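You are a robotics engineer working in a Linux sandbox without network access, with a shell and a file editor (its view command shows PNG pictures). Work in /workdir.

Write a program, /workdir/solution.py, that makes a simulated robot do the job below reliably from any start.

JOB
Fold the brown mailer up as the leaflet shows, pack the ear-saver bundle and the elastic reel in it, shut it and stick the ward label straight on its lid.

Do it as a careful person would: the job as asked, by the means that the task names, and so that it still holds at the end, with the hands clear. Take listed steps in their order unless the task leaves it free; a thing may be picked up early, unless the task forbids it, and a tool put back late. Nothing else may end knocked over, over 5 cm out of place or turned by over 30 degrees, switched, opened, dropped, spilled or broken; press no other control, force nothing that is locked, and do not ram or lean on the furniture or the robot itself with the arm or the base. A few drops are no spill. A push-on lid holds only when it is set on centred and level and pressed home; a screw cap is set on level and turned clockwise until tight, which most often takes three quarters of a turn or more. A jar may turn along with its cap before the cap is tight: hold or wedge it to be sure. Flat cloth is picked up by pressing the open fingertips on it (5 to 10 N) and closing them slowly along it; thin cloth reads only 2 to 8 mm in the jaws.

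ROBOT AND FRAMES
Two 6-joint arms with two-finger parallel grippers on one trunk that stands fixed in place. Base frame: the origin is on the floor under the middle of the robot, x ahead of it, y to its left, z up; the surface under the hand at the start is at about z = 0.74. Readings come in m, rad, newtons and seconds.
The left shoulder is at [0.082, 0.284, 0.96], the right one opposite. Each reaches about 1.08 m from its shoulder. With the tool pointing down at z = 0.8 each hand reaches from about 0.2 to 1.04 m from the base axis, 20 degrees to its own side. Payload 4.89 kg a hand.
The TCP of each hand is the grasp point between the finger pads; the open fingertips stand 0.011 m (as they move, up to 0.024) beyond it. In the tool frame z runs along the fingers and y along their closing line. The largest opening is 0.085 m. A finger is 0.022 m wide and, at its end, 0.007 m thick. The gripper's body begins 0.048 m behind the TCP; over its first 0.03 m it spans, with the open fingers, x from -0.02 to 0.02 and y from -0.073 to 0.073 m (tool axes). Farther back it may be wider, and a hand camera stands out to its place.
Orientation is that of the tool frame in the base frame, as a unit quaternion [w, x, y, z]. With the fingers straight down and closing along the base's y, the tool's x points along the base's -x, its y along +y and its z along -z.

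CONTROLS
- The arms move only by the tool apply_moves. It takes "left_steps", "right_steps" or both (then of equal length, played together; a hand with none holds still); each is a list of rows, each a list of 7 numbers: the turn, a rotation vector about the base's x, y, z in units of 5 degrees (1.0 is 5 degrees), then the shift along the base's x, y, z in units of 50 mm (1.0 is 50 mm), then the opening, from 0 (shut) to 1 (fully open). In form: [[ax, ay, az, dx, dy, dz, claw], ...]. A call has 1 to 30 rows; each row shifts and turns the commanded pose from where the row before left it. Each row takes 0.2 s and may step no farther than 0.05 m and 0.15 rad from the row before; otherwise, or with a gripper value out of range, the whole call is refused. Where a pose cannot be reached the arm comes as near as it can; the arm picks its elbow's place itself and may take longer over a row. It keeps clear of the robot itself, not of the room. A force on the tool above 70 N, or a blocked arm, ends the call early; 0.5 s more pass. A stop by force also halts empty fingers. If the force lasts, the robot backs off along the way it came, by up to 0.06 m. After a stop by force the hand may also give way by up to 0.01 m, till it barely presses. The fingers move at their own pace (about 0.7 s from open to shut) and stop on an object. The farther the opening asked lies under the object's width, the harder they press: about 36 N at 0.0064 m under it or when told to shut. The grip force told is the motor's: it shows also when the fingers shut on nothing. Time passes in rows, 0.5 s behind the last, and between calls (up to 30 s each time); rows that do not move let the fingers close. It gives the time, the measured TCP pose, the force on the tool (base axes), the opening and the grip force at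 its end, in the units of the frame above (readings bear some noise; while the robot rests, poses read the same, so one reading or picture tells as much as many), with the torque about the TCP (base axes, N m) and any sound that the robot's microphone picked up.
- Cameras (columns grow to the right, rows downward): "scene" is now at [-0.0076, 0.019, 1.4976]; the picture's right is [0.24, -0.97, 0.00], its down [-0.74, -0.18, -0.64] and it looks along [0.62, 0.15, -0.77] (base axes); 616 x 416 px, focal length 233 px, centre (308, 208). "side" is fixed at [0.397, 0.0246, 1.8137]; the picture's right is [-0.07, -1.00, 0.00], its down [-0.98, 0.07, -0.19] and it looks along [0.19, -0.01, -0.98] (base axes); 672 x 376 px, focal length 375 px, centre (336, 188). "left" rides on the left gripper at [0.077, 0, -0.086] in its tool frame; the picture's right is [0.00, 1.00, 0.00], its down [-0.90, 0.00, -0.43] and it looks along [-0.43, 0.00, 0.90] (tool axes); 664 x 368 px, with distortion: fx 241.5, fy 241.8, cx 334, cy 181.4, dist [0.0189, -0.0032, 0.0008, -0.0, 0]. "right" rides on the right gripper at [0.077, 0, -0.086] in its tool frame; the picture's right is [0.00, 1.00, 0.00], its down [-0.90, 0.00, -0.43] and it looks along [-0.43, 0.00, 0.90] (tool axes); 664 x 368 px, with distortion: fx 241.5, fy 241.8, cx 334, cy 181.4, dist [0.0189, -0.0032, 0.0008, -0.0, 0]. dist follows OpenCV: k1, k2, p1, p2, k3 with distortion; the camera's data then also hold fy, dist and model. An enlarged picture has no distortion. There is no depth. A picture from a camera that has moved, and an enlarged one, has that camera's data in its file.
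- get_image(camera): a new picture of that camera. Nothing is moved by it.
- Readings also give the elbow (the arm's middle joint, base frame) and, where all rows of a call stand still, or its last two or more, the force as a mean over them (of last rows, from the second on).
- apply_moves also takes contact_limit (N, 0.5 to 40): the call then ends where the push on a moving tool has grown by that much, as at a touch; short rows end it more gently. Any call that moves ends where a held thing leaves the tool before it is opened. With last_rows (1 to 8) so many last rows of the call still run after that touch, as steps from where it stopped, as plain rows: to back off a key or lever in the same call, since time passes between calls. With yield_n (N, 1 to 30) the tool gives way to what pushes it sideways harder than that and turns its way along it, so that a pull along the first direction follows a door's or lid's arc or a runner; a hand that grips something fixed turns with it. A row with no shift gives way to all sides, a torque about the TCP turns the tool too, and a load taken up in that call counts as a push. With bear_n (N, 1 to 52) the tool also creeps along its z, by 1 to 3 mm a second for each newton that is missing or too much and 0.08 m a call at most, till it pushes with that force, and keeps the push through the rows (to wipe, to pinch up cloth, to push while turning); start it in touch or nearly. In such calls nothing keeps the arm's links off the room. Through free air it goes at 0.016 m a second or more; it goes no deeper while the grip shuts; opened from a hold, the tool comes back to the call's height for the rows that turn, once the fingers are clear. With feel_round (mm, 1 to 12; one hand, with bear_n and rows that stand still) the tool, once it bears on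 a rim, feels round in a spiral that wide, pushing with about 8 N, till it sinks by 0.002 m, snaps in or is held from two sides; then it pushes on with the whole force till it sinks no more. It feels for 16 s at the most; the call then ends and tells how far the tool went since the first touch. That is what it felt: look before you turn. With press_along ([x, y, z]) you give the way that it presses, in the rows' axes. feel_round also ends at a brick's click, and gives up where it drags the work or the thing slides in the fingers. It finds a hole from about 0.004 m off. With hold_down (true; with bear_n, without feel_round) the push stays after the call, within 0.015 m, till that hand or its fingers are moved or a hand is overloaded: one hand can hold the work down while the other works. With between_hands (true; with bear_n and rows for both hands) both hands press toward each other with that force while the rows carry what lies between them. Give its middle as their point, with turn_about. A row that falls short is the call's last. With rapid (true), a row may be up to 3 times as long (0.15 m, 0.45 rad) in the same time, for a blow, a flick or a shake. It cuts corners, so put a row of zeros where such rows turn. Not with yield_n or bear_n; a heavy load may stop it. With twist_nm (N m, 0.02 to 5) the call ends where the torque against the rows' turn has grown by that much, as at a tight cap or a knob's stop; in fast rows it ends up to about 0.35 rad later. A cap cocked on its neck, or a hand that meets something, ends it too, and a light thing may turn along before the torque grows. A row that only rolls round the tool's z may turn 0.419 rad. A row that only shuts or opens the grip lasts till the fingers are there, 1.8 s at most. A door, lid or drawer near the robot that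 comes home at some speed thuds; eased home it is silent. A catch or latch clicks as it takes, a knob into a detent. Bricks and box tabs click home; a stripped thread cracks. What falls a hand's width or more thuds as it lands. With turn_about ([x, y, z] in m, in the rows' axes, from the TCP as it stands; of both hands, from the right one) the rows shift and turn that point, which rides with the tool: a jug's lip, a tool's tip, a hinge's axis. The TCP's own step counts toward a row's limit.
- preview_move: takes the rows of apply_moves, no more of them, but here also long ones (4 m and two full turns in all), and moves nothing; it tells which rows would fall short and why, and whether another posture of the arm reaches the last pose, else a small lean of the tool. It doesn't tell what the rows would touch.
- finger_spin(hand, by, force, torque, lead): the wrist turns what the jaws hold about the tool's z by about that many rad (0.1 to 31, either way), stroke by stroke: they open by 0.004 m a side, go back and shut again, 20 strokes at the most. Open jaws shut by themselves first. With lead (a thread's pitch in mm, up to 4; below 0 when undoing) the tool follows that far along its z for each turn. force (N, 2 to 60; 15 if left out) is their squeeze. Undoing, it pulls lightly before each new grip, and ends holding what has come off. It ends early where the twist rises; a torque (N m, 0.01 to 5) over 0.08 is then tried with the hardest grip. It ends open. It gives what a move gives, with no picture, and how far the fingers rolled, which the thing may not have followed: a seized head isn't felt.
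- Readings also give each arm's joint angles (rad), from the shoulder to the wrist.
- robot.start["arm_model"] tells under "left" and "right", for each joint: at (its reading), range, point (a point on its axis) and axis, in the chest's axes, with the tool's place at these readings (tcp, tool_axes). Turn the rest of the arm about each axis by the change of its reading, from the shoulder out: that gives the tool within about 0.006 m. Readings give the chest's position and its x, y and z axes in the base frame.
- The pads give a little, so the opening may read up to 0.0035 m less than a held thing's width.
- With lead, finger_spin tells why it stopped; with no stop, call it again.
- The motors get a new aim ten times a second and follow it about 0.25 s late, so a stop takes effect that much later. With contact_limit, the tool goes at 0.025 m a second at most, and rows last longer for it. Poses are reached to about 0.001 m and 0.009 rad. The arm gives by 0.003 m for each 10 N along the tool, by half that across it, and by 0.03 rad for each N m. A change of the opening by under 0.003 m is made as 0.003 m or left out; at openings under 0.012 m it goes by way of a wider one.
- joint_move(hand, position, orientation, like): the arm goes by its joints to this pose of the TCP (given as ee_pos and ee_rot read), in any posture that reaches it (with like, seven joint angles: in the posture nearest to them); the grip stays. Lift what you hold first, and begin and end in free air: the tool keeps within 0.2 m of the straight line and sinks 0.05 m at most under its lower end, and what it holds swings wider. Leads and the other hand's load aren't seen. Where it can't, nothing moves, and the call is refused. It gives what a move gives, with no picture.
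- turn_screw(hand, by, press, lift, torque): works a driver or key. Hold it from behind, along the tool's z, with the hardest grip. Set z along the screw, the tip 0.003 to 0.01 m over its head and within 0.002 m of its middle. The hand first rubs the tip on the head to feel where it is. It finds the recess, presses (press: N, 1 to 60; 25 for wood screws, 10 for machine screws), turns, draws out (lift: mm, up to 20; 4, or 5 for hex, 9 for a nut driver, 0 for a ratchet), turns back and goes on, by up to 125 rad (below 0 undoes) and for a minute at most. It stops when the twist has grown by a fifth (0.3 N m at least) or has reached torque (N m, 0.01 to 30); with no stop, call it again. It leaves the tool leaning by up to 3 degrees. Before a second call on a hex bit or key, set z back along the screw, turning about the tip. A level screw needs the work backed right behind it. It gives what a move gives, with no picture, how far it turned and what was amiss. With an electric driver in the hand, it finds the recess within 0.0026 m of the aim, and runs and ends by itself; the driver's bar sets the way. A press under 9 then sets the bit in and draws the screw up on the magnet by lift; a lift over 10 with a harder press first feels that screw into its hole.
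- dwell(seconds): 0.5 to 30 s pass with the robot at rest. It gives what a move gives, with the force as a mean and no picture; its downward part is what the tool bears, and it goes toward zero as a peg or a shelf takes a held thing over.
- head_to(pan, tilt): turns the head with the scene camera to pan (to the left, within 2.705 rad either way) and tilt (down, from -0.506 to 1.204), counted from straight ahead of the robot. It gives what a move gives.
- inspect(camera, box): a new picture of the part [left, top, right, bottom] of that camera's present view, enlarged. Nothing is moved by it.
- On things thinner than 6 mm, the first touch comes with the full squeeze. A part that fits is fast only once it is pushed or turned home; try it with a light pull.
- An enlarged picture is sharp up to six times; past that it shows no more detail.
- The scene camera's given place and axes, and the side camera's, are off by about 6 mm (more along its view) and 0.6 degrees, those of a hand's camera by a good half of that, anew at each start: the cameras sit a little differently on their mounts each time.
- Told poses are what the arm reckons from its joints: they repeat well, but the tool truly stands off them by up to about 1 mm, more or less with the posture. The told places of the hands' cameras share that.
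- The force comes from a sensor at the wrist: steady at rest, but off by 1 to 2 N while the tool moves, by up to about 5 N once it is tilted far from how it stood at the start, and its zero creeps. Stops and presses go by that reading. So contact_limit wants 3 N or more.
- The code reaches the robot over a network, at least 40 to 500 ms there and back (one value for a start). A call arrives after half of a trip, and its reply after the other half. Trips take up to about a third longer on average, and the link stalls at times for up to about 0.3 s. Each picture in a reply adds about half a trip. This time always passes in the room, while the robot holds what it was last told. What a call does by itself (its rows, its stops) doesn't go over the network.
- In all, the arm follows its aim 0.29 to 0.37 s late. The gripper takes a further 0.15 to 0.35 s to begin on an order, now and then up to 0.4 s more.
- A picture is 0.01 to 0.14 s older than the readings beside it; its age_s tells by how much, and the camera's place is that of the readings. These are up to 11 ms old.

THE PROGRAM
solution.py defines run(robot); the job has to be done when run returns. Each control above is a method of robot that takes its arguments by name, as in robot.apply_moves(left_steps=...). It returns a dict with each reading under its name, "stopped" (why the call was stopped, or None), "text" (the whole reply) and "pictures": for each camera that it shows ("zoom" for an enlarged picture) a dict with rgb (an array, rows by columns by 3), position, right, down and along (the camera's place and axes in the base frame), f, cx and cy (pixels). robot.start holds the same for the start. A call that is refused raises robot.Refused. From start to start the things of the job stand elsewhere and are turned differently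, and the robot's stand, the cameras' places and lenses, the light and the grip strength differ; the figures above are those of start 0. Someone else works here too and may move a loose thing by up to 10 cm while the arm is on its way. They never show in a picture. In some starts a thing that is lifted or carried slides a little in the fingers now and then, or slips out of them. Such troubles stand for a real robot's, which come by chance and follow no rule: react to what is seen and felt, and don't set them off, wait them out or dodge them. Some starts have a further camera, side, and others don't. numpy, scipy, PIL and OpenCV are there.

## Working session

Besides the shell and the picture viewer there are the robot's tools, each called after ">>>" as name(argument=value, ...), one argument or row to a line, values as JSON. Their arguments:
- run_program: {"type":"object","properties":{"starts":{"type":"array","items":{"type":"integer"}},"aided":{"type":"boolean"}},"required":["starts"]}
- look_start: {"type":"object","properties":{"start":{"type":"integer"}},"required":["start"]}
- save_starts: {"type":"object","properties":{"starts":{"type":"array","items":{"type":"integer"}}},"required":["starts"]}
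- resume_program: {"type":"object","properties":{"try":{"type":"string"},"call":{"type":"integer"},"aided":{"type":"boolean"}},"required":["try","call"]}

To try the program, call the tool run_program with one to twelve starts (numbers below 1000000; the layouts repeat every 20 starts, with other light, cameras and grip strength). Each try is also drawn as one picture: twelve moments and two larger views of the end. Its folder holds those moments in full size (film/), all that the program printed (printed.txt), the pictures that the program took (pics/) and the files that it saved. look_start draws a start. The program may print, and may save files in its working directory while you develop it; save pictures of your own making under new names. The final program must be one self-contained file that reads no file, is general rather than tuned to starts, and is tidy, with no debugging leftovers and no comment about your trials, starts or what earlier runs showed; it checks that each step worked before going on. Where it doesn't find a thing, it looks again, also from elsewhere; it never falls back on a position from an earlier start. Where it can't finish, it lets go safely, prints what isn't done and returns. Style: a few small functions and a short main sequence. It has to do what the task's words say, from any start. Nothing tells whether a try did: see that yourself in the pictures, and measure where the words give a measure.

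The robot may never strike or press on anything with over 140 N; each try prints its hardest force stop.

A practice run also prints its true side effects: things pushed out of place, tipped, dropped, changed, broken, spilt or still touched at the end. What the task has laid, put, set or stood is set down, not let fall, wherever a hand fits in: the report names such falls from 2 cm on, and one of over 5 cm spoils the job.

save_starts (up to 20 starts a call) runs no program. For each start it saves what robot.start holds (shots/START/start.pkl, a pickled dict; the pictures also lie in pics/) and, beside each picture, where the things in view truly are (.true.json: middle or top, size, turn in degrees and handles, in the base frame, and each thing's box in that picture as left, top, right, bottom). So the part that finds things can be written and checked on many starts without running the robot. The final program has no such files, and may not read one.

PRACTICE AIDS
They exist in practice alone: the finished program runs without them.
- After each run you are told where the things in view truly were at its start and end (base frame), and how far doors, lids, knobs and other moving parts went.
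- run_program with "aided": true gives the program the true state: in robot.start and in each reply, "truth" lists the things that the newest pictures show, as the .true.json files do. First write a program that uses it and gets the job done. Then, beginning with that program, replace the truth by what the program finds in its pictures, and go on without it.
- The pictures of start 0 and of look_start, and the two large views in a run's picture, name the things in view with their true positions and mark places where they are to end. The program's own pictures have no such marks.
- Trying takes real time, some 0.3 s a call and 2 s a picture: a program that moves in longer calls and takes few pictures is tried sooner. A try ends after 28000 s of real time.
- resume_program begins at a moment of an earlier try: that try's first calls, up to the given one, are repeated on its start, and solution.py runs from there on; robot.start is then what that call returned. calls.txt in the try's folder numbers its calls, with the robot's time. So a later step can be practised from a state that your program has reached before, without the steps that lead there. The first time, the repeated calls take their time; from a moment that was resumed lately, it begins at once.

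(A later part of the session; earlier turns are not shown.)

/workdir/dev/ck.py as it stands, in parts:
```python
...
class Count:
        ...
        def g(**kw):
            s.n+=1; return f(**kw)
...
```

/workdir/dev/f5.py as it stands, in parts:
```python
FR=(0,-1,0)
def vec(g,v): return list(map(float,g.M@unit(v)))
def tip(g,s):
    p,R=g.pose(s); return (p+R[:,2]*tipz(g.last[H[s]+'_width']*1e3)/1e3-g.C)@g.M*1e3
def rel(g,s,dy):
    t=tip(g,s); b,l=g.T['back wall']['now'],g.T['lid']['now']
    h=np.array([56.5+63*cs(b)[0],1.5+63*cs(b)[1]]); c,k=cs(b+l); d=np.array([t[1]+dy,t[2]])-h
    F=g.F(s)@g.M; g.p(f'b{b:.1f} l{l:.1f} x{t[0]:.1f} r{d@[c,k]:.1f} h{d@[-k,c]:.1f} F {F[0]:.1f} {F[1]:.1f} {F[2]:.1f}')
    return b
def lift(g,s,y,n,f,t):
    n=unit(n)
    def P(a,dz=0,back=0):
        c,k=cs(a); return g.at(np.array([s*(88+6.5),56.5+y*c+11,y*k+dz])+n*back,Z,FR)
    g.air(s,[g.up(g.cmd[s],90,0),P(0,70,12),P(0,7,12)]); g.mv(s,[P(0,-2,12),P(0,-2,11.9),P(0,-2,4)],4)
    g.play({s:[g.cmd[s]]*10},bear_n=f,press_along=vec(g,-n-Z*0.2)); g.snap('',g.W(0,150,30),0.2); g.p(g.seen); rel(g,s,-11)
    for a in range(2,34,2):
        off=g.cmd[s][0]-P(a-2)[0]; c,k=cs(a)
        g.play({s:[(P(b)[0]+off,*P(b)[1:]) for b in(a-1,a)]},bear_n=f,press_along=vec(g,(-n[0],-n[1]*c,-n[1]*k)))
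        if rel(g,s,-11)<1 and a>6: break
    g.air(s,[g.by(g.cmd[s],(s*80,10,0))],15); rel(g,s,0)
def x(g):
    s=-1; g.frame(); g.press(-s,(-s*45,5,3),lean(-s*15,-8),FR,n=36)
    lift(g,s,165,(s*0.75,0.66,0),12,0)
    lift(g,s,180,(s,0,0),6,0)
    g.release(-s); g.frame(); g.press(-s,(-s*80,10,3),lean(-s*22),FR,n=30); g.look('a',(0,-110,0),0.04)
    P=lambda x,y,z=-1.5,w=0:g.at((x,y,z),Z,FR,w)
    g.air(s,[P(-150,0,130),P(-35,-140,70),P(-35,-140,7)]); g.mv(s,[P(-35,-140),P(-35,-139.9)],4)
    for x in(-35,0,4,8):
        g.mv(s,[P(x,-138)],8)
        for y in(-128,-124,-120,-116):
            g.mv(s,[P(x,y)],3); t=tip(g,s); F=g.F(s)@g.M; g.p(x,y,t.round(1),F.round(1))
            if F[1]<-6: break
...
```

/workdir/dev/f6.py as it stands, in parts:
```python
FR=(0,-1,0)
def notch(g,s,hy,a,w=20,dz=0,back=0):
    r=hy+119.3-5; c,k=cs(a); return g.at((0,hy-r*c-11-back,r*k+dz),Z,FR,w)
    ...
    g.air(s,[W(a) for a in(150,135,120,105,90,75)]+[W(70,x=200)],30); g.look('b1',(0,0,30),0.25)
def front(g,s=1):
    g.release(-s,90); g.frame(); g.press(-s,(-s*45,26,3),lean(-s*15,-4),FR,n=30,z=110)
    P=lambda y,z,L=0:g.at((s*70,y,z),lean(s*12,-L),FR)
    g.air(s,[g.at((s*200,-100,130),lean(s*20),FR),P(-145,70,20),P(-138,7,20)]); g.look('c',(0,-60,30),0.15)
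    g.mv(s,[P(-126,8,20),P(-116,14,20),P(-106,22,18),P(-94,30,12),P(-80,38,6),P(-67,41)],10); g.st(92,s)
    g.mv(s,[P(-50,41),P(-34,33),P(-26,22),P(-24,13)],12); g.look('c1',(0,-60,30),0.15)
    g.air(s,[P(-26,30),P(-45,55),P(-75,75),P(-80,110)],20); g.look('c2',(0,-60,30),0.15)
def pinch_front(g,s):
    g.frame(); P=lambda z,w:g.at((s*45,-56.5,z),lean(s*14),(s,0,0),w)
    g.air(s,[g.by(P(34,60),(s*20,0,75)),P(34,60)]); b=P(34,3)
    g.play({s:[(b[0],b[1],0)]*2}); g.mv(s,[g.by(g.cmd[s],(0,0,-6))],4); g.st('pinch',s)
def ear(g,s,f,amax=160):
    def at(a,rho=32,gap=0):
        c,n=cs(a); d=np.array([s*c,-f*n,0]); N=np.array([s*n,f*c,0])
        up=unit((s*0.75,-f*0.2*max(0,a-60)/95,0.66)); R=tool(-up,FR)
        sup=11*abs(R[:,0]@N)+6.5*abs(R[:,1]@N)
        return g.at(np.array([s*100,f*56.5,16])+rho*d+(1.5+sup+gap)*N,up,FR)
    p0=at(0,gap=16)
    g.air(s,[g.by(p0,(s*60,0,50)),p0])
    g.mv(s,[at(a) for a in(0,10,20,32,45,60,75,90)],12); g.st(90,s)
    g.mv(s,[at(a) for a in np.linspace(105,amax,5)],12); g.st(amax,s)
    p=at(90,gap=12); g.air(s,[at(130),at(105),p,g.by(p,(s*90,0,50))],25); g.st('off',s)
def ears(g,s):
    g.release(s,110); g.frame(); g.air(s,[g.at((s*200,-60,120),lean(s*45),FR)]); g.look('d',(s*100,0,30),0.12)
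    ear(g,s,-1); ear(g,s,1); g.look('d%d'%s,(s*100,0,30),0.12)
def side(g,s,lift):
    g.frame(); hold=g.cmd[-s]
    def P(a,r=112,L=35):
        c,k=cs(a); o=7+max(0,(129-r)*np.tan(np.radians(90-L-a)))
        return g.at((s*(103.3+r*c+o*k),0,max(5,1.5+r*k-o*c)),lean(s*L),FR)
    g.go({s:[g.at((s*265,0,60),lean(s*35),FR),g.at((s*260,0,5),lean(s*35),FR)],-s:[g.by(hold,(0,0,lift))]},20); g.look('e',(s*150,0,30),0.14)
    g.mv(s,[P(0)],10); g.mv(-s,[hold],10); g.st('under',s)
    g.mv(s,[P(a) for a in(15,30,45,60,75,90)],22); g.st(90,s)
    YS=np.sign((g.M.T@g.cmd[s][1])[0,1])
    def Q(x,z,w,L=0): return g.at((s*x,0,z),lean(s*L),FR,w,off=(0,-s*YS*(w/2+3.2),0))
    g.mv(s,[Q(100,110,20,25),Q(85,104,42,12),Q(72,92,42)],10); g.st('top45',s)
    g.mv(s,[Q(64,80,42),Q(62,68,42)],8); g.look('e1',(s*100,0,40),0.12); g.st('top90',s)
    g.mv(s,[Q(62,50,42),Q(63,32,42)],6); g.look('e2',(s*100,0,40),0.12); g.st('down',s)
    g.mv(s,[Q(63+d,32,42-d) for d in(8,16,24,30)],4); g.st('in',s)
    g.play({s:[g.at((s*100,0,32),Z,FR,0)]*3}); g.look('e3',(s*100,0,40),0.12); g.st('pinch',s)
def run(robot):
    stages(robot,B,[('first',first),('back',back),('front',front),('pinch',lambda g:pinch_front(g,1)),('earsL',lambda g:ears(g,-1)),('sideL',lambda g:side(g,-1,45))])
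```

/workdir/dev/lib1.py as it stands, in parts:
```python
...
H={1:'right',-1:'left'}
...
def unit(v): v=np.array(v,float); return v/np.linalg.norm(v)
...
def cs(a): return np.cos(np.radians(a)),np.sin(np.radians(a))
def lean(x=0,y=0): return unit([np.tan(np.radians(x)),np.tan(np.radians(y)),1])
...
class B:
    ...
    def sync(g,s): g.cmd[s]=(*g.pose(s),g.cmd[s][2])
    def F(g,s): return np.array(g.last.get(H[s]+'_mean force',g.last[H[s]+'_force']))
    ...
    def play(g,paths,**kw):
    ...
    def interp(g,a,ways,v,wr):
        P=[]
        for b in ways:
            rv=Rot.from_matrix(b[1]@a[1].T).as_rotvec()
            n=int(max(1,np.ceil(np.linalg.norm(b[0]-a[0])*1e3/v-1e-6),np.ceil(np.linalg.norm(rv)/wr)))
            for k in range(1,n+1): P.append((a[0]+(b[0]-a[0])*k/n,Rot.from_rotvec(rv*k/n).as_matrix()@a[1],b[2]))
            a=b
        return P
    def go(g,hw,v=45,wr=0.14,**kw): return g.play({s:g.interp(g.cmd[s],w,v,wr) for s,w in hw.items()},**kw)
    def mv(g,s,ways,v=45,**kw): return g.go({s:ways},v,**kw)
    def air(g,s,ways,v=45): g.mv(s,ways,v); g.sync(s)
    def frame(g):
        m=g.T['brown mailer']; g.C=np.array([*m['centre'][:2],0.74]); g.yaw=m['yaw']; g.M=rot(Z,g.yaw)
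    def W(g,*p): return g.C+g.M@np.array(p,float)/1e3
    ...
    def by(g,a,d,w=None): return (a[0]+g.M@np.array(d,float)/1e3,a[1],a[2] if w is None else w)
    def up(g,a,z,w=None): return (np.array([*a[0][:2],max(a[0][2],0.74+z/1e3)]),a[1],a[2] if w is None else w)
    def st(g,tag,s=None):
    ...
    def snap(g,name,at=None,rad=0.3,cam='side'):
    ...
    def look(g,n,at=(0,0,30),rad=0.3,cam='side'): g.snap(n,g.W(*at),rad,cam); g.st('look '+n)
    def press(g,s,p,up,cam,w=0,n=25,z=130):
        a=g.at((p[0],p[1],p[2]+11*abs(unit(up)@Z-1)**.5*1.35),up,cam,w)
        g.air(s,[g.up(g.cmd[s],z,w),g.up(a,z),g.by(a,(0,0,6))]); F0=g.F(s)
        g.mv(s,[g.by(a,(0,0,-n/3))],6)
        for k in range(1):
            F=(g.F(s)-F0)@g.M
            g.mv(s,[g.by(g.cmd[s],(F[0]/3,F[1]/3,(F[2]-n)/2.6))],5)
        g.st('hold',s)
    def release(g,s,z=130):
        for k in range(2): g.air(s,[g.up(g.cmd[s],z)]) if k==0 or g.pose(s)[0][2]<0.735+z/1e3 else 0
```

```bash
cd /workdir
python3 - <<'E'
s=open('/workdir/dev/f6.py').read()
i=s.index('def notch'); j=s.index('def front')
new='''def vec(g,v): return list(map(float,g.M@unit(v)))
def notch(g,s,hy,a,dz=0,back=0):
    r=hy+119.3-6+6.5+back; c,k=cs(a); up=np.array([0,k,c])
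    return g.at(np.array([0,hy-r*c,1.5+r*k])+up*(dz-1.5),up,(s,0,0))
def wedge(g,s,hy,force,calls):
    N=lambda *a,**k:notch(g,s,hy,*a,**k)
    g.air(s,[g.up(g.cmd[s],60,0),N(0,60,9),N(0,7,9)])
    g.mv(s,[N(0,-1.5,9),N(0,-1.5,8.9),N(0,-1.5,3),N(0,-1.5,-force/4)],4); g.st('in',s)
    g.play({s:[g.cmd[s]]*4},bear_n=force,press_along=vec(g,(0,1,-0.2))); g.st('bear',s); a0=0
    for A in calls:
        off=g.cmd[s][0]-N(a0)[0]; c,k=cs((a0+A[-1])/2); a0=A[-1]
        g.play({s:[(N(a)[0]+off,*N(a)[1:]) for a in A]},bear_n=force,press_along=vec(g,(0,c,-k))); g.st(a0,s)
    g.air(s,[N(a0,0,15),g.by(N(a0,0,15),(0,-45,0))],20)
def wing_at(g,s,a,x=None,L=30):
    x=x or np.interp(a,(30,75),(137,124)); r=182-56.5; c,k=cs(a); o=11*k+26*max(c,0)+3*max(-c,0)+1.5
    return g.at((s*x,56.5+r*c+o*k,max(5,1.5+r*k-o*c)),lean(s*L),FR)
def first(g,s=1):
    g.frame(); g.press(-s,(-s*45,90,3),lean(-s*22,5),FR,n=30); g.look('a',(0,0,0),0.2)
    wedge(g,s,56.5,[9,13][VAR],[np.arange(a+2,a+13,2) for a in(0,12,24,36)]); g.look('a1',(0,0,0),0.2)
    g.mv(-s,[g.by(g.cmd[-s],(0,0,15)),g.by(g.cmd[-s],(0,-25,55))],12); g.sync(-s); g.st('rel',s); g.frame()
    g.press(-s,(-s*62,10,3),lean(-s*25,0),FR,n=35,z=45)
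    wedge(g,s,-56.5,[11,14][VAR],[np.arange(a+3,a+13,3) for a in(0,12,24,36)]); g.look('a2',(0,0,30),0.2)
def back(g,s=1):
    g.frame(); W=lambda *a,**k:wing_at(g,s,*a,**k)
    g.air(s,[g.at((s*175,-60,110),lean(s*25),FR),g.at((s*170,182,100),lean(s*30),FR),W(14,x=168)])
    g.mv(s,[W(14)],15); g.mv(s,[W(a) for a in(30,45,60,75)],25); g.st(75,s)
    g.release(-s,90); g.press(-s,(-s*203,0,3),lean(-s*20),FR,n=30,z=90)
    g.mv(s,[W(a) for a in(90,105,120,135,150,161)],25); g.look('b',(0,0,30),0.25)
    g.air(s,[W(a) for a in(150,135,120,105,90,75)]+[W(70,x=180)],30); g.look('b1',(0,0,30),0.25)
'''
s=s[:i]+new+s[j:]
s=s.replace("g.air(s,[g.by(p0,(s*60,0,50)),p0])","g.air(s,[g.by(p0,(s*42,-f*60,25)),g.by(p0,(s*42,0,15)),p0])").replace("g.by(p,(s*90,0,50))","g.by(p,(s*35,0,40))")
i=s.index('def side'); j=s.index('def run')
s=s[:i]+'''def side(g,s,lift):
    g.frame(); hold=g.cmd[-s]
    def P(a,L=30):
        c,k=cs(a); r=np.interp(a,(0,45),(124,112)); o=np.interp(a,(0,30,60,90),(16,16,8,7))
        return g.at((s*(103.3+r*c+o*k),0,max(4,1.5+r*k-o*c)),lean(s*L),FR)
    g.go({s:[g.at((s*250,0,60),lean(s*25),FR),g.at((s*248,0,4),lean(s*25),FR)],-s:[g.by(hold,(0,0,lift))]},20); g.look('e',(s*150,0,30),0.14)
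    g.mv(s,[P(0)],10); g.mv(-s,[hold],10); g.st('under',s)
    g.mv(s,[P(a) for a in(15,30,45,60,75,90)],22); g.st(90,s)
    YS=np.sign((g.M.T@g.cmd[s][1])[0,1])
    def Q(x,z,w=0,L=0): return g.at((s*x,0,z),lean(s*L),FR,w,off=(0,-s*YS*(w/2+3.2),0))
    g.mv(s,[Q(97,112,0,25),Q(85,107,0,18),Q(72,96,0,10)],10); g.st('top45',s)
    g.mv(s,[Q(63,82),Q(60,68)],8); g.look('e1',(s*100,0,40),0.12); g.st('top90',s)
    g.play({s:[Q(60,68,w) for w in(11,22,33,44,44)]}); g.st('open',s)
    g.mv(s,[Q(60,50,44),Q(61,32,44)],6); g.look('e2',(s*100,0,40),0.12); g.st('down',s)
    g.mv(s,[Q(61+d,32,44-d) for d in(8,16,24,32)],4); g.st('in',s)
    g.play({s:[g.at((s*100,0,32),Z,FR,0)]*3}); g.look('e3',(s*100,0,40),0.12); g.st('pinch',s)
'''+s[j:]
open('/workdir/dev/f7.py','w').write(s)
E
cd dev; ./mk lib1.py ck.py f7.py
```

```text
(no output)
```

>>> run_program(
  starts=[14,34],
  aided=true,
)

```text
start 14: the program ran to its end; ended at 156 s after 83 calls; force stops 0; side effects: sp mailer front is still touched; picture: runs/021_start14/film.png
truly, at the start (base frame, m): brown mailer middle [0.561, -0.001, 0.741], turned -65.0 degrees; ear-saver bundle middle [0.587, 0.301, 0.749], turned 50.0 degrees; brown mailer inside top [0.564, 0.001, 0.743], turned -65.0 degrees; elastic reel middle [0.515, 0.365, 0.749], turned -49.0 degrees; ward label middle [0.782, -0.295, 0.815], turned -75.0 degrees; small stock carton middle [0.7, 0.544, 0.785], turned -45.0 degrees; brown mailer right front ear middle [0.534, -0.15, 0.741], turned to -0.0 degrees (shut 90.0, open 0.0); brown mailer right outer wall middle [0.617, -0.123, 0.741], turned to -0.0 degrees (shut 90.0, open 0.0); brown mailer right wall top middle [0.632, -0.155, 0.741], turned to 0.0 degrees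 (shut 90.0, open 0.0); brown mailer right inner wall middle [0.646, -0.186, 0.741], turned to 0.0 degrees (shut 90.0, open 0.0); brown mailer left lid wing middle [0.671, 0.177, 0.741], turned to 0.0 degrees (shut 90.0, open 0.0); brown mailer front wall middle [0.481, -0.037, 0.741], turned to 0.0 degrees (shut 90.0, open 0.0); leaflet middle [0.918, 0.241, 0.873], turned -44.0 degrees; brown mailer right back ear middle [0.692, -0.078, 0.741], turned to 0.0 degrees (shut 90.0, open 0.0); brown mailer left back ear middle [0.587, 0.149, 0.741], turned to 0.0 degrees (shut 90.0, open 0.0); brown mailer left inner wall middle [0.475, 0.185, 0.741], turned to 0.0 degrees (shut 90.0, open 0.0)
truly, at the end (base frame, m): brown mailer middle [0.637, -0.031, 0.747], turned -61.0 degrees; ear-saver bundle middle [0.587, 0.301, 0.749], turned 50.0 degrees; brown mailer inside top [0.641, -0.029, 0.748], turned -61.0 degrees; elastic reel middle [0.515, 0.365, 0.749], turned -49.0 degrees; ward label middle [0.782, -0.295, 0.815], turned -75.0 degrees; brown mailer front wall middle [0.562, -0.073, 0.76], turned to 6.6 degrees (shut 90.0, open 0.0); brown mailer left outer wall middle [0.571, 0.087, 0.748], turned to 0.7 degrees (shut 90.0, open 0.0); brown mailer left wall top middle [0.554, 0.117, 0.748], turned to -0.1 degrees (shut 90.0, open 0.0); brown mailer left front ear middle [0.501, 0.036, 0.759], turned to -0.2 degrees (shut 90.0, open 0.0); brown mailer left back ear middle [0.651, 0.12, 0.743], turned to 0.2 degrees (shut 90.0, open 0.0); brown mailer left inner wall middle [0.537, 0.147, 0.748], turned to 0.1 degrees (shut 90.0, open 0.0); brown mailer right front ear middle [0.624, -0.182, 0.759], turned to -0.0 degrees (shut 90.0, open 0.0); brown mailer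 back wall middle [0.714, 0.012, 0.743], turned to 8.2 degrees (shut 90.0, open 0.0); brown mailer left lid wing middle [0.733, 0.155, 0.746], turned to 0.4 degrees (shut 90.0, open 0.0); brown mailer right outer wall middle [0.704, -0.148, 0.747], turned to 0.1 degrees (shut 90.0, open 0.0); brown mailer lid middle [0.789, 0.055, 0.746], turned to -0.5 degrees (shut 90.0, open 0.0)
truly, parts that move: brown mailer right front ear turns from 90 (shut) to 0 (open) degrees: -0 at the start, -0 to -0 on the way, -0 at the end; brown mailer right outer wall turns from 90 (shut) to 0 (open) degrees: -0 at the start, -0 to 0.8 on the way, 0.1 at the end; brown mailer right wall top turns from 90 (shut) to 0 (open) degrees: 0 at the start, -0.1 to 0 on the way, -0.1 at the end; brown mailer right inner wall turns from 90 (shut) to 0 (open) degrees: 0 at the start, -0.1 to 0 on the way, -0.1 at the end; brown mailer left lid wing turns from 90 (shut) to 0 (open) degrees: 0 at the start, 0 to 0.5 on the way, 0.4 at the end; brown mailer front wall turns from 90 (shut) to 0 (open) degrees: 0 at the start, 0 to 21.2 on the way, 6.6 at the end; brown mailer right back ear turns from 90 (shut) to 0 (open) degrees: 0 at the start, 0 to 0.1 on the way, 0.1 at the end; brown mailer left back ear turns from 90 (shut) to 0 (open) degrees: 0 at the start, 0 to 0.2 on the way, 0.2 at the end

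start 34: the program ran to its end; ended at 150 s after 83 calls; force stops 0; side effects: none; picture: runs/021_start34/film.png
truly, at the start (base frame, m): brown mailer middle [0.561, -0.001, 0.741], turned -65.0 degrees; ear-saver bundle middle [0.587, 0.301, 0.749], turned 50.0 degrees; brown mailer inside top [0.564, 0.001, 0.743], turned -65.0 degrees; elastic reel middle [0.515, 0.365, 0.749], turned -49.0 degrees; ward label middle [0.782, -0.295, 0.815], turned -75.0 degrees; small stock carton middle [0.7, 0.544, 0.785], turned -45.0 degrees; brown mailer left lid wing middle [0.671, 0.177, 0.741], turned to 0.0 degrees (shut 90.0, open 0.0); brown mailer right outer wall middle [0.617, -0.123, 0.741], turned to -0.0 degrees (shut 90.0, open 0.0); brown mailer right wall top middle [0.632, -0.155, 0.741], turned to 0.0 degrees (shut 90.0, open 0.0); brown mailer right inner wall middle [0.646, -0.186, 0.741], turned to 0.0 degrees (shut 90.0, open 0.0); brown mailer right front ear middle [0.534, -0.15, 0.741], turned to -0.0 degrees (shut 90.0, open 0.0); brown mailer left back ear middle [0.587, 0.149, 0.741], turned to 0.0 degrees (shut 90.0, open 0.0); brown mailer right back ear middle [0.692, -0.078, 0.741], turned to 0.0 degrees (shut 90.0, open 0.0); brown mailer left inner wall middle [0.475, 0.185, 0.741], turned to 0.0 degrees (shut 90.0, open 0.0); brown mailer left wall top middle [0.49, 0.154, 0.741], turned to 0.0 degrees (shut 90.0, open 0.0); brown mailer front wall middle [0.481, -0.037, 0.741], turned to 0.0 degrees (shut 90.0, open 0.0)
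truly, at the end (base frame, m): brown mailer middle [0.607, -0.017, 0.749], turned -64.0 degrees; ear-saver bundle middle [0.587, 0.301, 0.749], turned 50.0 degrees; brown mailer inside top [0.611, -0.015, 0.75], turned -64.0 degrees; elastic reel middle [0.515, 0.365, 0.749], turned -49.0 degrees; ward label middle [0.782, -0.295, 0.815], turned -75.0 degrees; brown mailer front wall middle [0.53, -0.055, 0.764], turned to 5.9 degrees (shut 90.0, open 0.0); brown mailer left outer wall middle [0.548, 0.104, 0.749], turned to 0.2 degrees (shut 90.0, open 0.0); brown mailer left wall top middle [0.533, 0.136, 0.749], turned to -0.3 degrees (shut 90.0, open 0.0); brown mailer left front ear middle [0.476, 0.058, 0.763], turned to -0.7 degrees (shut 90.0, open 0.0); brown mailer left back ear middle [0.63, 0.133, 0.744], turned to 0.2 degrees (shut 90.0, open 0.0); brown mailer left inner wall middle [0.518, 0.167, 0.749], turned to 0.3 degrees (shut 90.0, open 0.0); brown mailer right front ear middle [0.585, -0.167, 0.764], turned to -0.0 degrees (shut 90.0, open 0.0); brown mailer back wall middle [0.686, 0.022, 0.744], turned to 12.0 degrees (shut 90.0, open 0.0); brown mailer right outer wall middle [0.667, -0.138, 0.749], turned to 0.1 degrees (shut 90.0, open 0.0); brown mailer left lid wing middle [0.713, 0.163, 0.75], turned to 0.5 degrees (shut 90.0, open 0.0); brown mailer right back ear middle [0.739, -0.091, 0.744], turned to 0.1 degrees (shut 90.0, open 0.0)
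truly, parts that move: brown mailer left lid wing turns from 90 (shut) to 0 (open) degrees: 0 at the start, 0 to 0.5 on the way, 0.5 at the end; brown mailer right outer wall turns from 90 (shut) to 0 (open) degrees: -0 at the start, -0 to 1.1 on the way, 0.1 at the end; brown mailer right wall top turns from 90 (shut) to 0 (open) degrees: 0 at the start, -0.1 to 0 on the way, -0.1 at the end; brown mailer right inner wall turns from 90 (shut) to 0 (open) degrees: 0 at the start, 0 to 0 on the way, -0 at the end; brown mailer right front ear turns from 90 (shut) to 0 (open) degrees: -0 at the start, -0 to -0 on the way, -0 at the end; brown mailer left back ear turns from 90 (shut) to 0 (open) degrees: 0 at the start, 0 to 0.3 on the way, 0.2 at the end; brown mailer right back ear turns from 90 (shut) to 0 (open) degrees: 0 at the start, 0 to 0.1 on the way, 0.1 at the end; brown mailer left inner wall turns from 90 (shut) to 0 (open) degrees: 0 at the start, -0.3 to 0.5 on the way, 0.3 at the end
```

```bash
cd /workdir; dev/lg
```

```text
## 021_start14
hold tip[-44.7 89.8 3.5] e[0.1 1.1 11.4] F[-3.5 -2.7 25.2] w0 O[-0.3 0.9 0.2]  box(0 0 2 0 0)
look a   box(0 0 2 0 0)
in tip[0.4 -121.1 -0.9] e[0.4 -3.4 0.6] F[1.2 -10.3 2.9] w0 O[-2.4 0.7 24.1]  box(0 1 2 0 0)
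bear tip[0.3 -120.9 -0.9] e[0.0 0.0 0.0] F[0.8 -8.9 2.5] w0 O[-2.4 0.6 24.2]  box(0 1 2 0 0)
12 tip[0.4 -117.0 35.1] e[0.0 0.0 0.0] F[1.0 -2.6 -0.6] w0 O[-2.6 0.4 24.2] bw=10 fw=3 low=1 box(0 3 12 0 11)
24 tip[0.6 -106.3 70.0] e[0.0 0.0 0.0] F[1.6 -4.1 -0.6] w0 O[-2.3 0.7 24.6] bw=21 fw=6 low=1 box(0 5 22 0 21)
36 tip[0.4 -87.6 102.9] e[0.0 0.0 0.0] F[1.8 -4.6 1.4] w0 O[-1.8 1.2 24.0] bw=32 fw=7 low=1 box(1 11 32 0 33)
48 tip[0.1 -56.0 124.8] e[0.0 0.0 0.0] F[-0.8 0.4 1.6] w0 O[-2.0 -0.2 25.5] bw=6 low=1 box(1 2 8 0 6)
look a1  bw=6 low=1 box(1 2 8 0 6)
rel tip[-0.3 -116.6 142.3] e[0.1 0.5 -0.5] F[-0.5 1.1 1.4] w0 O[-0.6 1.1 -1.0] bw=6 low=1 box(-0 1 8 0 6)
hold tip[-61.5 10.5 2.9] e[1.0 1.4 14.0] F[-4.6 -2.3 32.5] w0 O[0.2 1.7 0.7] bw=7 low=1 box(1 -0 1 0 0)
in tip[0.6 -122.4 -1.2] e[0.6 -5.0 0.3] F[2.0 -16.1 6.0] w0 O[-3.4 1.2 31.9] bw=7 low=1 box(1 -0 1 0 0)
bear tip[0.6 -122.1 -1.1] e[0.0 0.0 0.0] F[2.3 -11.0 2.9] w0 O[-3.3 1.6 32.2] bw=7 low=1 box(1 -0 1 0 0)
12 tip[0.9 -121.1 10.3] e[0.0 0.0 0.0] F[0.5 -4.1 -2.0] w0 O[-3.6 0.5 32.6] bw=7 fw=10 low=1 box(1 -0 1 0 0)
24 tip[1.0 -117.6 23.0] e[0.0 0.0 0.0] F[2.2 -6.7 -1.3] w0 O[-3.1 0.6 33.0] bw=7 fw=21 low=1 box(0 1 1 0 0)
36 tip[-0.0 -108.4 36.6] e[0.0 0.0 0.0] F[0.5 -0.0 0.9] w0 O[-4.2 1.3 32.1] bw=7 fw=7 low=1 box(0 1 1 0 0)
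48 tip[-0.1 -94.7 40.9] e[0.0 0.0 0.0] F[0.7 -7.5 5.3] w0 O[-2.9 2.5 32.5] bw=7 fw=7 low=1 box(0 1 1 0 0)
look a2  bw=7 fw=7 low=1 box(0 1 1 0 0)
== first call 27 t=52.2 wall=120
75 tip[123.5 107.7 116.1] e[-0.5 0.5 -1.7] F[0.8 -0.0 0.5] w0 O[-6.9 -0.6 33.4] bw=9 fw=8 low=1 rlw=6 row=1 box(-2 1 1 2 0)
hold tip[-202.5 -0.1 2.8] e[0.4 1.0 9.9] F[-2.7 -1.3 28.6] w0 O[-0.2 1.1 1.0] rlw=6 box(-2 1 2 2 0)
look b  fw=8 box(-2 1 2 2 0)
look b1  rlw=6 box(-2 1 2 2 0)
== back call 39 t=77.6 wall=179
hold tip[-45.2 26.5 3.0] e[0.6 1.1 11.5] F[-3.1 -4.4 28.7] w0 O[0.1 0.7 1.0] bw=10 fw=8 rlw=6 box(1 -0 1 0 0)
look c  bw=10 fw=8 box(1 -0 1 0 0)
92 tip[70.5 -67.4 41.5] e[0.4 -0.5 0.5] F[0.2 0.4 0.4] w0 O[-2.7 -3.9 28.7] bw=10 fw=6 box(0 0 1 0 0)
look c1  bw=10 fw=6 box(0 0 1 0 0)
look c2  bw=10 fw=6 box(0 0 1 0 0)
== front call 51 t=97.8 wall=230
pinch tip[45.4 -55.5 27.9] e[0.3 0.9 -0.2] F[0.5 0.5 0.3] w0 O[-2.8 -3.3 28.7] bw=10 fw=6 box(0 0 1 0 0)
== pinch call 55 t=105.9 wall=249
look d  bw=9 fw=6 box(0 1 11 0 9)
90 tip[-105.6 -25.0 15.4] e[0.8 -0.5 -0.5] F[-1.0 0.5 0.9] w0 O[0.4 0.0 0.4] bw=8 fw=7 box(47 47 7 1 5)
160 tip[-73.5 -34.1 15.8] e[0.7 -0.2 -0.2] F[-1.2 2.0 -0.5] w0 O[-0.3 0.1 0.5] bw=8 fw=7 box(50 49 4 2 3)
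off tip[-153.5 -25.5 55.5] e[0.0 0.0 0.0] F[-0.2 0.9 -0.7] w0 O[-0.6 0.8 0.0] bw=8 fw=7 box(50 50 7 2 6)
90 tip[-106.3 24.7 15.4] e[0.1 0.2 -0.5] F[-0.7 1.6 0.5] w0 O[0.6 0.6 -0.4] bw=8 fw=7 box(50 50 7 2 6)
160 tip[-74.0 33.9 15.8] e[0.2 0.1 -0.2] F[-1.3 0.5 1.8] w0 O[0.5 0.6 -0.1] bw=8 fw=7 box(50 50 7 2 6)
off tip[-153.8 24.5 55.6] e[0.0 0.0 0.0] F[-0.9 -0.8 1.4] w0 O[0.4 0.5 0.2] bw=8 fw=7 box(50 50 7 2 6)
look d-1  bw=8 fw=7 box(50 50 7 2 6)
== earsL call 68 t=130.8 wall=303
look e  bw=8 fw=7 box(0 0 8 0 6)
under tip[-227.0 -0.0 3.9] e[0.3 -0.0 -0.1] F[-1.3 0.5 0.7] w0 O[0.6 0.4 0.0] bw=8 fw=7 box(12 1 8 0 6)
90 tip[-110.2 -0.3 112.9] e[0.2 -0.2 -0.6] F[-1.7 0.8 0.2] w0 O[0.2 0.3 -0.1] bw=8 fw=7 low=1 box(13 1 7 0 6)
top45 tip[-74.3 0.0 95.2] e[0.9 0.1 -0.2] F[-0.8 0.1 -0.2] w0 O[0.5 0.3 -0.5] bw=8 fw=7 low=1 box(13 1 7 0 6)
look e1  bw=8 fw=7 low=1 box(13 1 7 0 6)
top90 tip[-62.9 -0.4 67.9] e[0.3 -0.3 -0.1] F[-0.2 1.1 -0.1] w0 O[1.0 0.3 0.6] bw=8 fw=7 low=1 box(13 1 7 0 6)
open tip[-84.4 -0.0 67.8] e[0.7 0.1 -0.1] F[0.4 0.3 -0.3] w44 O[0.5 0.4 0.5] bw=8 fw=7 low=1 box(13 1 7 0 6)
look e2  bw=8 fw=7 low=1 box(13 1 7 0 6)
down tip[-85.5 -0.6 32.4] e[0.6 -0.5 0.5] F[-0.4 0.1 0.3] w44 O[0.8 0.1 0.8] bw=8 fw=7 low=1 box(13 1 7 0 6)
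in tip[-101.0 -1.1 32.4] e[1.3 -1.1 0.4] F[1.0 0.4 -0.1] w12 O[0.7 0.6 0.8] bw=8 fw=7 low=1 box(13 1 7 0 6)
look e3  bw=8 fw=7 low=1 box(13 1 7 0 6)
pinch tip[-98.9 -0.8 32.2] e[1.2 -0.8 0.2] F[-0.0 -0.2 0.3] w0 O[0.7 0.3 0.6] bw=8 fw=7 low=1 box(13 1 7 0 6)
== sideL call 83 t=155.8 wall=355
## 021_start34
hold tip[-45.2 89.9 3.3] e[0.5 0.9 11.7] F[-3.1 -3.5 26.2] w0 O[-0.1 0.0 -0.3]  box(0 0 2 0 0)
look a   box(0 0 2 0 0)
in tip[0.9 -120.3 -0.3] e[1.0 -3.5 1.2] F[0.4 -11.7 5.1] w0 O[-2.6 1.0 24.2]  box(1 2 2 0 0)
bear tip[0.9 -120.1 -0.3] e[0.0 0.0 0.0] F[1.3 -11.5 5.7] w0 O[-3.1 1.4 24.3]  box(1 2 2 0 0)
12 tip[1.1 -116.2 34.8] e[0.0 0.0 0.0] F[0.0 -8.5 -0.2] w0 O[-3.4 2.0 23.7] bw=10 fw=3 low=1 box(0 3 12 0 10)
24 tip[1.3 -104.8 70.6] e[0.0 0.0 0.0] F[2.1 -7.9 1.4] w0 O[-2.9 2.2 24.0] bw=21 fw=7 low=1 box(1 6 22 0 21)
36 tip[1.3 -86.6 103.1] e[0.0 0.0 0.0] F[1.3 -8.4 2.0] w0 O[-2.5 2.4 24.0] bw=32 fw=8 low=2 box(1 12 32 0 32)
48 tip[1.2 -61.8 131.4] e[0.0 0.0 0.0] F[2.7 -7.1 3.2] w0 O[-3.1 2.3 24.4] bw=44 fw=9 low=2 box(1 18 41 0 44)
look a1  bw=10 fw=1 low=2 box(0 3 11 0 10)
rel tip[-0.6 -115.3 141.0] e[0.1 0.5 -0.5] F[-1.0 -1.3 -1.3] w0 O[-0.5 0.9 -1.4] bw=10 fw=1 low=1 box(-2 1 12 -1 11)
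hold tip[-61.6 10.8 2.9] e[0.8 1.0 13.6] F[-2.4 -4.1 31.0] w0 O[-1.2 -1.1 -0.9] bw=11 fw=1 low=1 row=1 box(1 -1 1 0 0)
in tip[1.3 -121.5 -0.3] e[1.3 -4.8 1.2] F[5.2 -15.6 6.5] w0 O[-4.0 2.4 30.5] bw=11 low=1 box(0 1 1 1 0)
bear tip[1.3 -121.4 -0.3] e[0.0 0.0 0.0] F[4.8 -13.3 6.0] w0 O[-3.9 2.7 30.4] bw=11 low=1 box(0 1 1 1 0)
12 tip[1.4 -121.0 10.0] e[0.0 0.0 0.0] F[3.4 -10.1 -1.0] w0 O[-3.8 2.5 30.9] bw=11 fw=9 low=1 box(0 1 1 1 0)
24 tip[1.3 -117.2 22.7] e[0.0 0.0 0.0] F[4.0 -10.3 -1.6] w0 O[-3.8 2.6 30.8] bw=11 fw=20 low=1 box(0 1 1 1 0)
36 tip[-0.0 -107.4 36.0] e[0.0 0.0 0.0] F[-0.4 -1.9 -0.7] w0 O[-3.8 2.2 30.9] bw=11 fw=6 low=1 box(0 1 1 1 0)
48 tip[0.1 -93.5 40.9] e[0.0 0.0 0.0] F[1.5 -11.6 6.5] w0 O[-2.6 5.7 29.7] bw=11 fw=6 low=1 box(0 1 1 1 0)
look a2  bw=11 fw=6 low=1 box(1 2 1 1 0)
== first call 27 t=50.1 wall=124
75 tip[124.1 107.5 116.5] e[0.2 0.3 -1.3] F[-0.6 -0.7 0.2] w0 O[-4.0 2.1 30.8] bw=11 fw=6 rlw=20 box(-1 2 1 1 0)
hold tip[-202.9 0.3 2.7] e[0.1 0.9 10.0] F[-1.3 -1.5 29.6] w0 O[-1.1 -0.9 0.0] bw=12 rlw=20 box(-2 1 2 1 0)
look b  fw=6 box(-2 1 2 1 0)
look b1  rlw=20 box(-2 1 2 1 0)
== back call 39 t=74.8 wall=191
hold tip[-44.7 26.3 3.1] e[1.1 1.3 11.8] F[-3.9 -1.4 27.4] w0 O[-0.8 -1.1 -0.5] bw=12 fw=6 l=-1 rlw=20 box(0 -1 1 0 0)
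look c  bw=12 fw=6 l=-1 box(0 -1 1 0 0)
92 tip[70.0 -67.2 41.3] e[-0.0 -0.2 0.3] F[-0.4 -0.6 -0.1] w0 O[-3.1 -1.3 27.3] bw=12 fw=6 l=-1 box(0 -1 1 0 0)
look c1  bw=12 fw=6 box(0 -1 1 0 0)
look c2  bw=12 fw=6 l=-1 box(0 -1 1 0 0)
== front call 51 t=94.7 wall=247
pinch tip[45.6 -56.6 28.2] e[0.5 -0.2 0.1] F[-0.3 -0.6 0.2] w0 O[-3.1 -0.8 27.3] bw=12 fw=6 l=-1 box(0 0 1 0 0)
== pinch call 55 t=102.7 wall=268
look d  bw=12 fw=6 box(0 0 12 0 11)
90 tip[-106.5 -23.6 15.8] e[-0.2 0.8 -0.2] F[-1.1 1.6 -2.5] w0 O[-0.5 -0.4 -0.2] bw=12 fw=6 lfe=-1 box(25 27 3 -1 1)
160 tip[-74.5 -33.5 15.7] e[-0.4 0.4 -0.3] F[-0.9 1.6 -2.9] w0 O[-0.7 -0.7 -0.1] bw=12 fw=6 lfe=-1 box(25 27 6 -1 4)
off tip[-154.2 -24.5 55.4] e[0.0 0.0 0.0] F[-0.5 1.8 -3.0] w0 O[-0.3 -0.6 -0.5] bw=12 fw=6 lfe=-1 box(26 28 9 -1 8)
90 tip[-106.8 24.8 16.0] e[-0.4 0.2 0.1] F[-0.4 2.2 -2.4] w0 O[-0.4 -0.7 0.2] bw=12 fw=6 lfe=-1 box(25 27 6 -1 4)
160 tip[-74.3 33.5 16.1] e[-0.2 -0.3 0.1] F[-0.4 1.7 -1.7] w0 O[-0.4 -0.7 0.0] bw=12 fw=6 lfe=-1 box(26 28 9 -1 7)
off tip[-153.6 24.2 55.6] e[0.0 0.0 0.0] F[0.0 1.9 -2.1] w0 O[-0.5 -0.6 0.0] bw=12 fw=6 lfe=-1 box(26 28 9 -1 8)
look d-1  bw=12 fw=6 lfe=-1 box(26 28 9 -1 8)
== earsL call 68 t=125.8 wall=326
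look e  bw=12 fw=6 lfe=-1 box(-1 0 13 0 11)
under tip[-228.5 0.5 4.5] e[-1.1 0.5 0.5] F[-0.5 1.1 -1.4] w0 O[-0.1 0.0 0.2] bw=12 fw=6 lfe=-1 box(12 2 9 1 8)
90 tip[-110.8 0.4 113.5] e[-0.4 0.4 0.1] F[-0.8 1.6 -1.9] w0 O[-0.2 -0.0 0.4] bw=12 fw=6 lfe=-1 box(12 2 9 1 8)
top45 tip[-76.0 0.7 95.6] e[-0.8 0.9 0.1] F[-0.0 1.1 -0.4] w0 O[-0.3 -0.2 0.2] bw=12 fw=6 lfe=-1 box(12 2 9 1 8)
look e1  bw=12 fw=6 lfe=-1 box(12 2 9 1 8)
top90 tip[-63.5 0.3 67.5] e[-0.3 0.4 -0.5] F[-0.0 0.2 0.5] w0 O[-0.4 -0.3 -0.1] bw=12 fw=6 lfe=-1 box(12 2 9 1 8)
open tip[-85.5 0.5 67.9] e[-0.3 0.6 -0.1] F[0.4 0.1 -0.2] w44 O[-0.4 -0.3 0.1] bw=12 fw=6 lfe=-1 box(12 2 9 1 8)
look e2  bw=12 fw=6 lfe=-1 box(12 2 9 1 8)
down tip[-86.5 0.5 31.8] e[-0.3 0.5 -0.2] F[-0.2 0.3 0.6] w44 O[-0.1 -0.3 0.1] bw=12 fw=6 lfe=-1 box(12 2 9 1 8)
in tip[-102.1 1.2 32.0] e[0.0 1.2 0.0] F[0.0 0.1 0.0] w12 O[-0.2 -0.2 0.1] bw=12 fw=6 lfe=-1 box(12 2 9 1 8)
look e3  bw=12 fw=6 lfe=-1 box(12 2 9 1 8)
pinch tip[-99.8 0.9 32.1] e[0.2 1.0 0.1] F[0.0 0.2 0.7] w0 O[-0.1 -0.3 0.1] bw=12 fw=6 lfe=-1 box(12 2 9 1 8)
== sideL call 83 t=150.2 wall=380
```

```bash
cd /workdir
python3 - <<'E'
s=open('/workdir/dev/f7.py').read()
i=s.index('def notch'); j=s.index('def pinch_front')
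new='''def need(g,k,lo,hi=999,at=(0,0,30)):
    if k not in g.seen: g.snap('',g.W(*at),0.1)
    a=g.T[k]['now']
    if not lo<=a<=hi: raise Exception(f'{k} {a}')
def notch(g,s,hy,a,dz=0,back=0):
    r=hy+119.3-3.8+6.5+back; c,k=cs(a); up=np.array([0,k,c])
    return g.at(np.array([0,hy-r*c,1.5+r*k])+up*(dz-1.5),up,(s,0,0))
def wedge(g,s,hy,force,calls,sh=0):
    N=lambda *a,**k:notch(g,s,hy,*a,**k); b=-force/3
    g.air(s,[g.up(g.cmd[s],60,0),N(0,60,9),N(0,7,9)]); F0=g.F(s)
    g.mv(s,[N(0,-1.5,9),N(0,-1.5,8.9),N(0,-1.5,3),N(0,-1.5,b)],4); g.st('in',s)
    f=-(g.F(s)-F0)@g.M[:,1]; b-=(force-f)/2.5; g.mv(s,[N(0,-1.5,b)],4); g.st('in',s)
    for A in calls:
        g.play({s:[N(a,-1.5,b-sh*min(1,a/20)) for a in A]}); g.st(A[-1],s)
    a0=A[-1]; g.mv(s,[N(a,-1.5,b-sh) for a in(a0-8,a0-16,a0-24)],20); g.air(s,[N(a0-24,0,15),g.by(N(a0-24,0,15),(0,-25,10))],20)
def heave(g,s,hy,a,x=45,d=20,gap=0):
    r=hy+119.3; c,k=cs(a); t=np.clip(88-a,0,25); ct,kt=cs(t); up=np.array([0,-kt,ct]); nf=np.array([0,ct,kt])
    p=np.array([s*x,hy-r*c-1.5*k,1.5+r*k-1.5*c])-up*d-nf*(6.5+gap); 
    if p[2]<4: p=p+up*(4-p[2])/ct
    return g.at(p,up,(s,0,0))
def wing_at(g,s,a,x=127,L=50):
    r=180-56.5; c,k=cs(a); o=11*k+26*max(c,0)+3*max(-c,0)+1.5
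    return g.at((s*x,56.5+r*c+o*k,max(7,1.5+r*k-o*c)),lean(s*L),FR)
def first(g,s=1):
    g.frame(); g.press(-s,(-s*55,100,3),lean(-s*22,5),FR,n=32); g.look('a',(0,0,0),0.2)
    wedge(g,s,56.5,13,[np.arange(a+2,a+15,2) for a in(0,14,28)],1.5); g.look('a1',(0,0,0),0.2); need(g,'back wall',4)
    Hv=lambda *a,**k:heave(g,s,56.5,*a,**k)
    g.air(s,[g.by(Hv(8,gap=20),(0,0,30)),Hv(8,gap=12)]); g.mv(s,[Hv(a) for a in(8,13,20,30,40)],15); g.st(40,s)
    g.mv(s,[Hv(a) for a in(50,60,70,80,88)],30); g.st(88,s); need(g,'back wall',60)
    g.air(s,[Hv(a) for a in(76,62,48,34,20)]+[Hv(20,gap=30)],35); g.st('down',s)
    g.mv(-s,[g.by(g.cmd[-s],(0,0,15)),g.by(g.cmd[-s],(0,-35,60))],10); g.sync(-s); g.look('a2',(0,0,0),0.2); g.frame()
    g.press(-s,(-s*62,5,3),lean(-s*25,0),FR,n=36,z=55)
    wedge(g,s,-56.5,15,[np.arange(a+3,a+16,3) for a in(0,15,30)]); g.look('a3',(0,0,30),0.2); need(g,'front wall',9)
def back(g,s=1):
    g.frame(); W=lambda *a,**k:wing_at(g,s,*a,**k)
    g.air(s,[g.at((s*150,-80,110),lean(s*25),(s*.5,-1,0)),g.at((s*175,60,100),lean(s*50),FR),g.by(W(25,x=170),(0,0,20)),W(25,x=165)])
    g.mv(s,[W(25)],15); g.mv(s,[W(a) for a in(35,45,60,75)],25); g.st(75,s); need(g,'back wall',50)
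    g.release(-s,90); g.press(-s,(-s*203,0,3),lean(-s*20),FR,n=30,z=90)
    g.mv(s,[W(a,122) for a in(90,105,120,135,150,161)],25); g.st(161,s); g.look('b',(0,0,30),0.25)
    g.air(s,[W(a,122) for a in(150,135,120,105,90,75)]+[W(70,x=175)],30); g.look('b1',(0,0,30),0.25); need(g,'back wall',60)
def front(g,s=1):
    g.release(-s,90); g.frame(); g.press(-s,(-s*45,26,3),lean(-s*15,-4),FR,n=30,z=110)
    Hv=lambda *a,**k:heave(g,s,-56.5,*a,x=65,**k); P=lambda y,z:g.at((s*65,y,z),Z,(s,0,0))
    g.air(s,[g.at((s*190,-60,130),lean(s*20),(s*.5,-1,0)),g.by(Hv(12,gap=15),(0,0,80)),Hv(12,gap=12)]); g.look('c',(0,-60,30),0.15)
    g.mv(s,[Hv(a) for a in(12,20,30,42,55,70,88)],10); g.st(88,s); need(g,'front wall',60)
    g.mv(s,[P(-45,41),P(-30,33),P(-22,22),P(-20,12)],12); g.look('c1',(0,-60,30),0.15)
    g.air(s,[P(-22,30),P(-45,55),P(-75,75),P(-80,110)],20); g.look('c2',(0,-60,30),0.15); need(g,'front wall',60)
'''
s=s[:i]+new+s[j:]
s=s.replace("g.look('d%d'%s,(s*100,0,30),0.12)","g.look('d%d'%s,(s*100,0,30),0.12); need(g,H[s]+' front ear',55); need(g,H[s]+' back ear',55)")
s=s.replace("g.st(90,s)\n    YS","g.st(90,s); need(g,H[s]+' outer wall',50,at=(s*100,0,40))\n    YS")
open('/workdir/dev/f8.py','w').write(s)
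E
cd dev; ./mk lib1.py ck.py f8.py
```

```text
(no output)
```

>>> run_program(
  starts=[14],
  aided=true,
)

```text
start 14: the program ran to its end; ended at 63 s after 31 calls; force stops 0; side effects: sp mailer is still touched; picture: runs/022_start14/film.png
truly, at the start (base frame, m): brown mailer middle [0.561, -0.001, 0.741], turned -65.0 degrees; ear-saver bundle middle [0.587, 0.301, 0.749], turned 50.0 degrees; brown mailer inside top [0.564, 0.001, 0.743], turned -65.0 degrees; elastic reel middle [0.515, 0.365, 0.749], turned -49.0 degrees; ward label middle [0.782, -0.295, 0.815], turned -75.0 degrees; small stock carton middle [0.7, 0.544, 0.785], turned -45.0 degrees; brown mailer right front ear middle [0.534, -0.15, 0.741], turned to -0.0 degrees (shut 90.0, open 0.0); brown mailer right outer wall middle [0.617, -0.123, 0.741], turned to -0.0 degrees (shut 90.0, open 0.0); brown mailer right wall top middle [0.632, -0.155, 0.741], turned to 0.0 degrees (shut 90.0, open 0.0); brown mailer right inner wall middle [0.646, -0.186, 0.741], turned to 0.0 degrees (shut 90.0, open 0.0); brown mailer left lid wing middle [0.671, 0.177, 0.741], turned to 0.0 degrees (shut 90.0, open 0.0); brown mailer front wall middle [0.481, -0.037, 0.741], turned to 0.0 degrees (shut 90.0, open 0.0); leaflet middle [0.918, 0.241, 0.873], turned -44.0 degrees; brown mailer right back ear middle [0.692, -0.078, 0.741], turned to 0.0 degrees (shut 90.0, open 0.0); brown mailer left back ear middle [0.587, 0.149, 0.741], turned to 0.0 degrees (shut 90.0, open 0.0); brown mailer left inner wall middle [0.475, 0.185, 0.741], turned to 0.0 degrees (shut 90.0, open 0.0)
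truly, at the end (base frame, m): brown mailer middle [0.576, -0.01, 0.741], turned -56.0 degrees; ear-saver bundle middle [0.587, 0.301, 0.749], turned 50.0 degrees; brown mailer inside top [0.58, -0.008, 0.743], turned -56.0 degrees; elastic reel middle [0.515, 0.365, 0.749], turned -49.0 degrees; ward label middle [0.782, -0.295, 0.815], turned -75.0 degrees; brown mailer left outer wall middle [0.502, 0.102, 0.742], turned to 0.5 degrees (shut 90.0, open 0.0); brown mailer front wall middle [0.503, -0.059, 0.745], turned to 5.8 degrees (shut 90.0, open 0.0); brown mailer left back ear middle [0.577, 0.14, 0.756], turned to 1.3 degrees (shut 90.0, open 0.0); brown mailer left wall top middle [0.483, 0.131, 0.742], turned to 0.0 degrees (shut 90.0, open 0.0); brown mailer back wall middle [0.647, 0.036, 0.756], turned to 27.5 degrees (shut 90.0, open 0.0); brown mailer left front ear middle [0.435, 0.046, 0.744], turned to -0.4 degrees (shut 90.0, open 0.0); brown mailer left inner wall middle [0.464, 0.16, 0.742], turned to 0.0 degrees (shut 90.0, open 0.0); brown mailer right front ear middle [0.573, -0.162, 0.745], turned to 0.0 degrees (shut 90.0, open 0.0); brown mailer left lid wing middle [0.647, 0.175, 0.797], turned to 1.4 degrees (shut 90.0, open 0.0); brown mailer lid middle [0.711, 0.079, 0.796], turned to 0.1 degrees (shut 90.0, open 0.0); brown mailer right outer wall middle [0.651, -0.123, 0.742], turned to 0.2 degrees (shut 90.0, open 0.0)
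truly, parts that move: brown mailer right front ear turns from 90 (shut) to 0 (open) degrees: -0 at the start, -0 to -0 on the way, 0 at the end; brown mailer right outer wall turns from 90 (shut) to 0 (open) degrees: -0 at the start, -0 to 1.2 on the way, 0.2 at the end; brown mailer right wall top turns from 90 (shut) to 0 (open) degrees: 0 at the start, 0 to 0 on the way, 0 at the end; brown mailer right inner wall turns from 90 (shut) to 0 (open) degrees: 0 at the start, 0 to 0 on the way, 0 at the end; brown mailer left lid wing turns from 90 (shut) to 0 (open) degrees: 0 at the start, 0 to 1.4 on the way, 1.4 at the end; brown mailer front wall turns from 90 (shut) to 0 (open) degrees: 0 at the start, 0 to 24.3 on the way, 5.8 at the end; brown mailer right back ear turns from 90 (shut) to 0 (open) degrees: 0 at the start, 0 to 0 on the way, 0 at the end; brown mailer left back ear turns from 90 (shut) to 0 (open) degrees: 0 at the start, 0 to 1.9 on the way, 1.3 at the end
```

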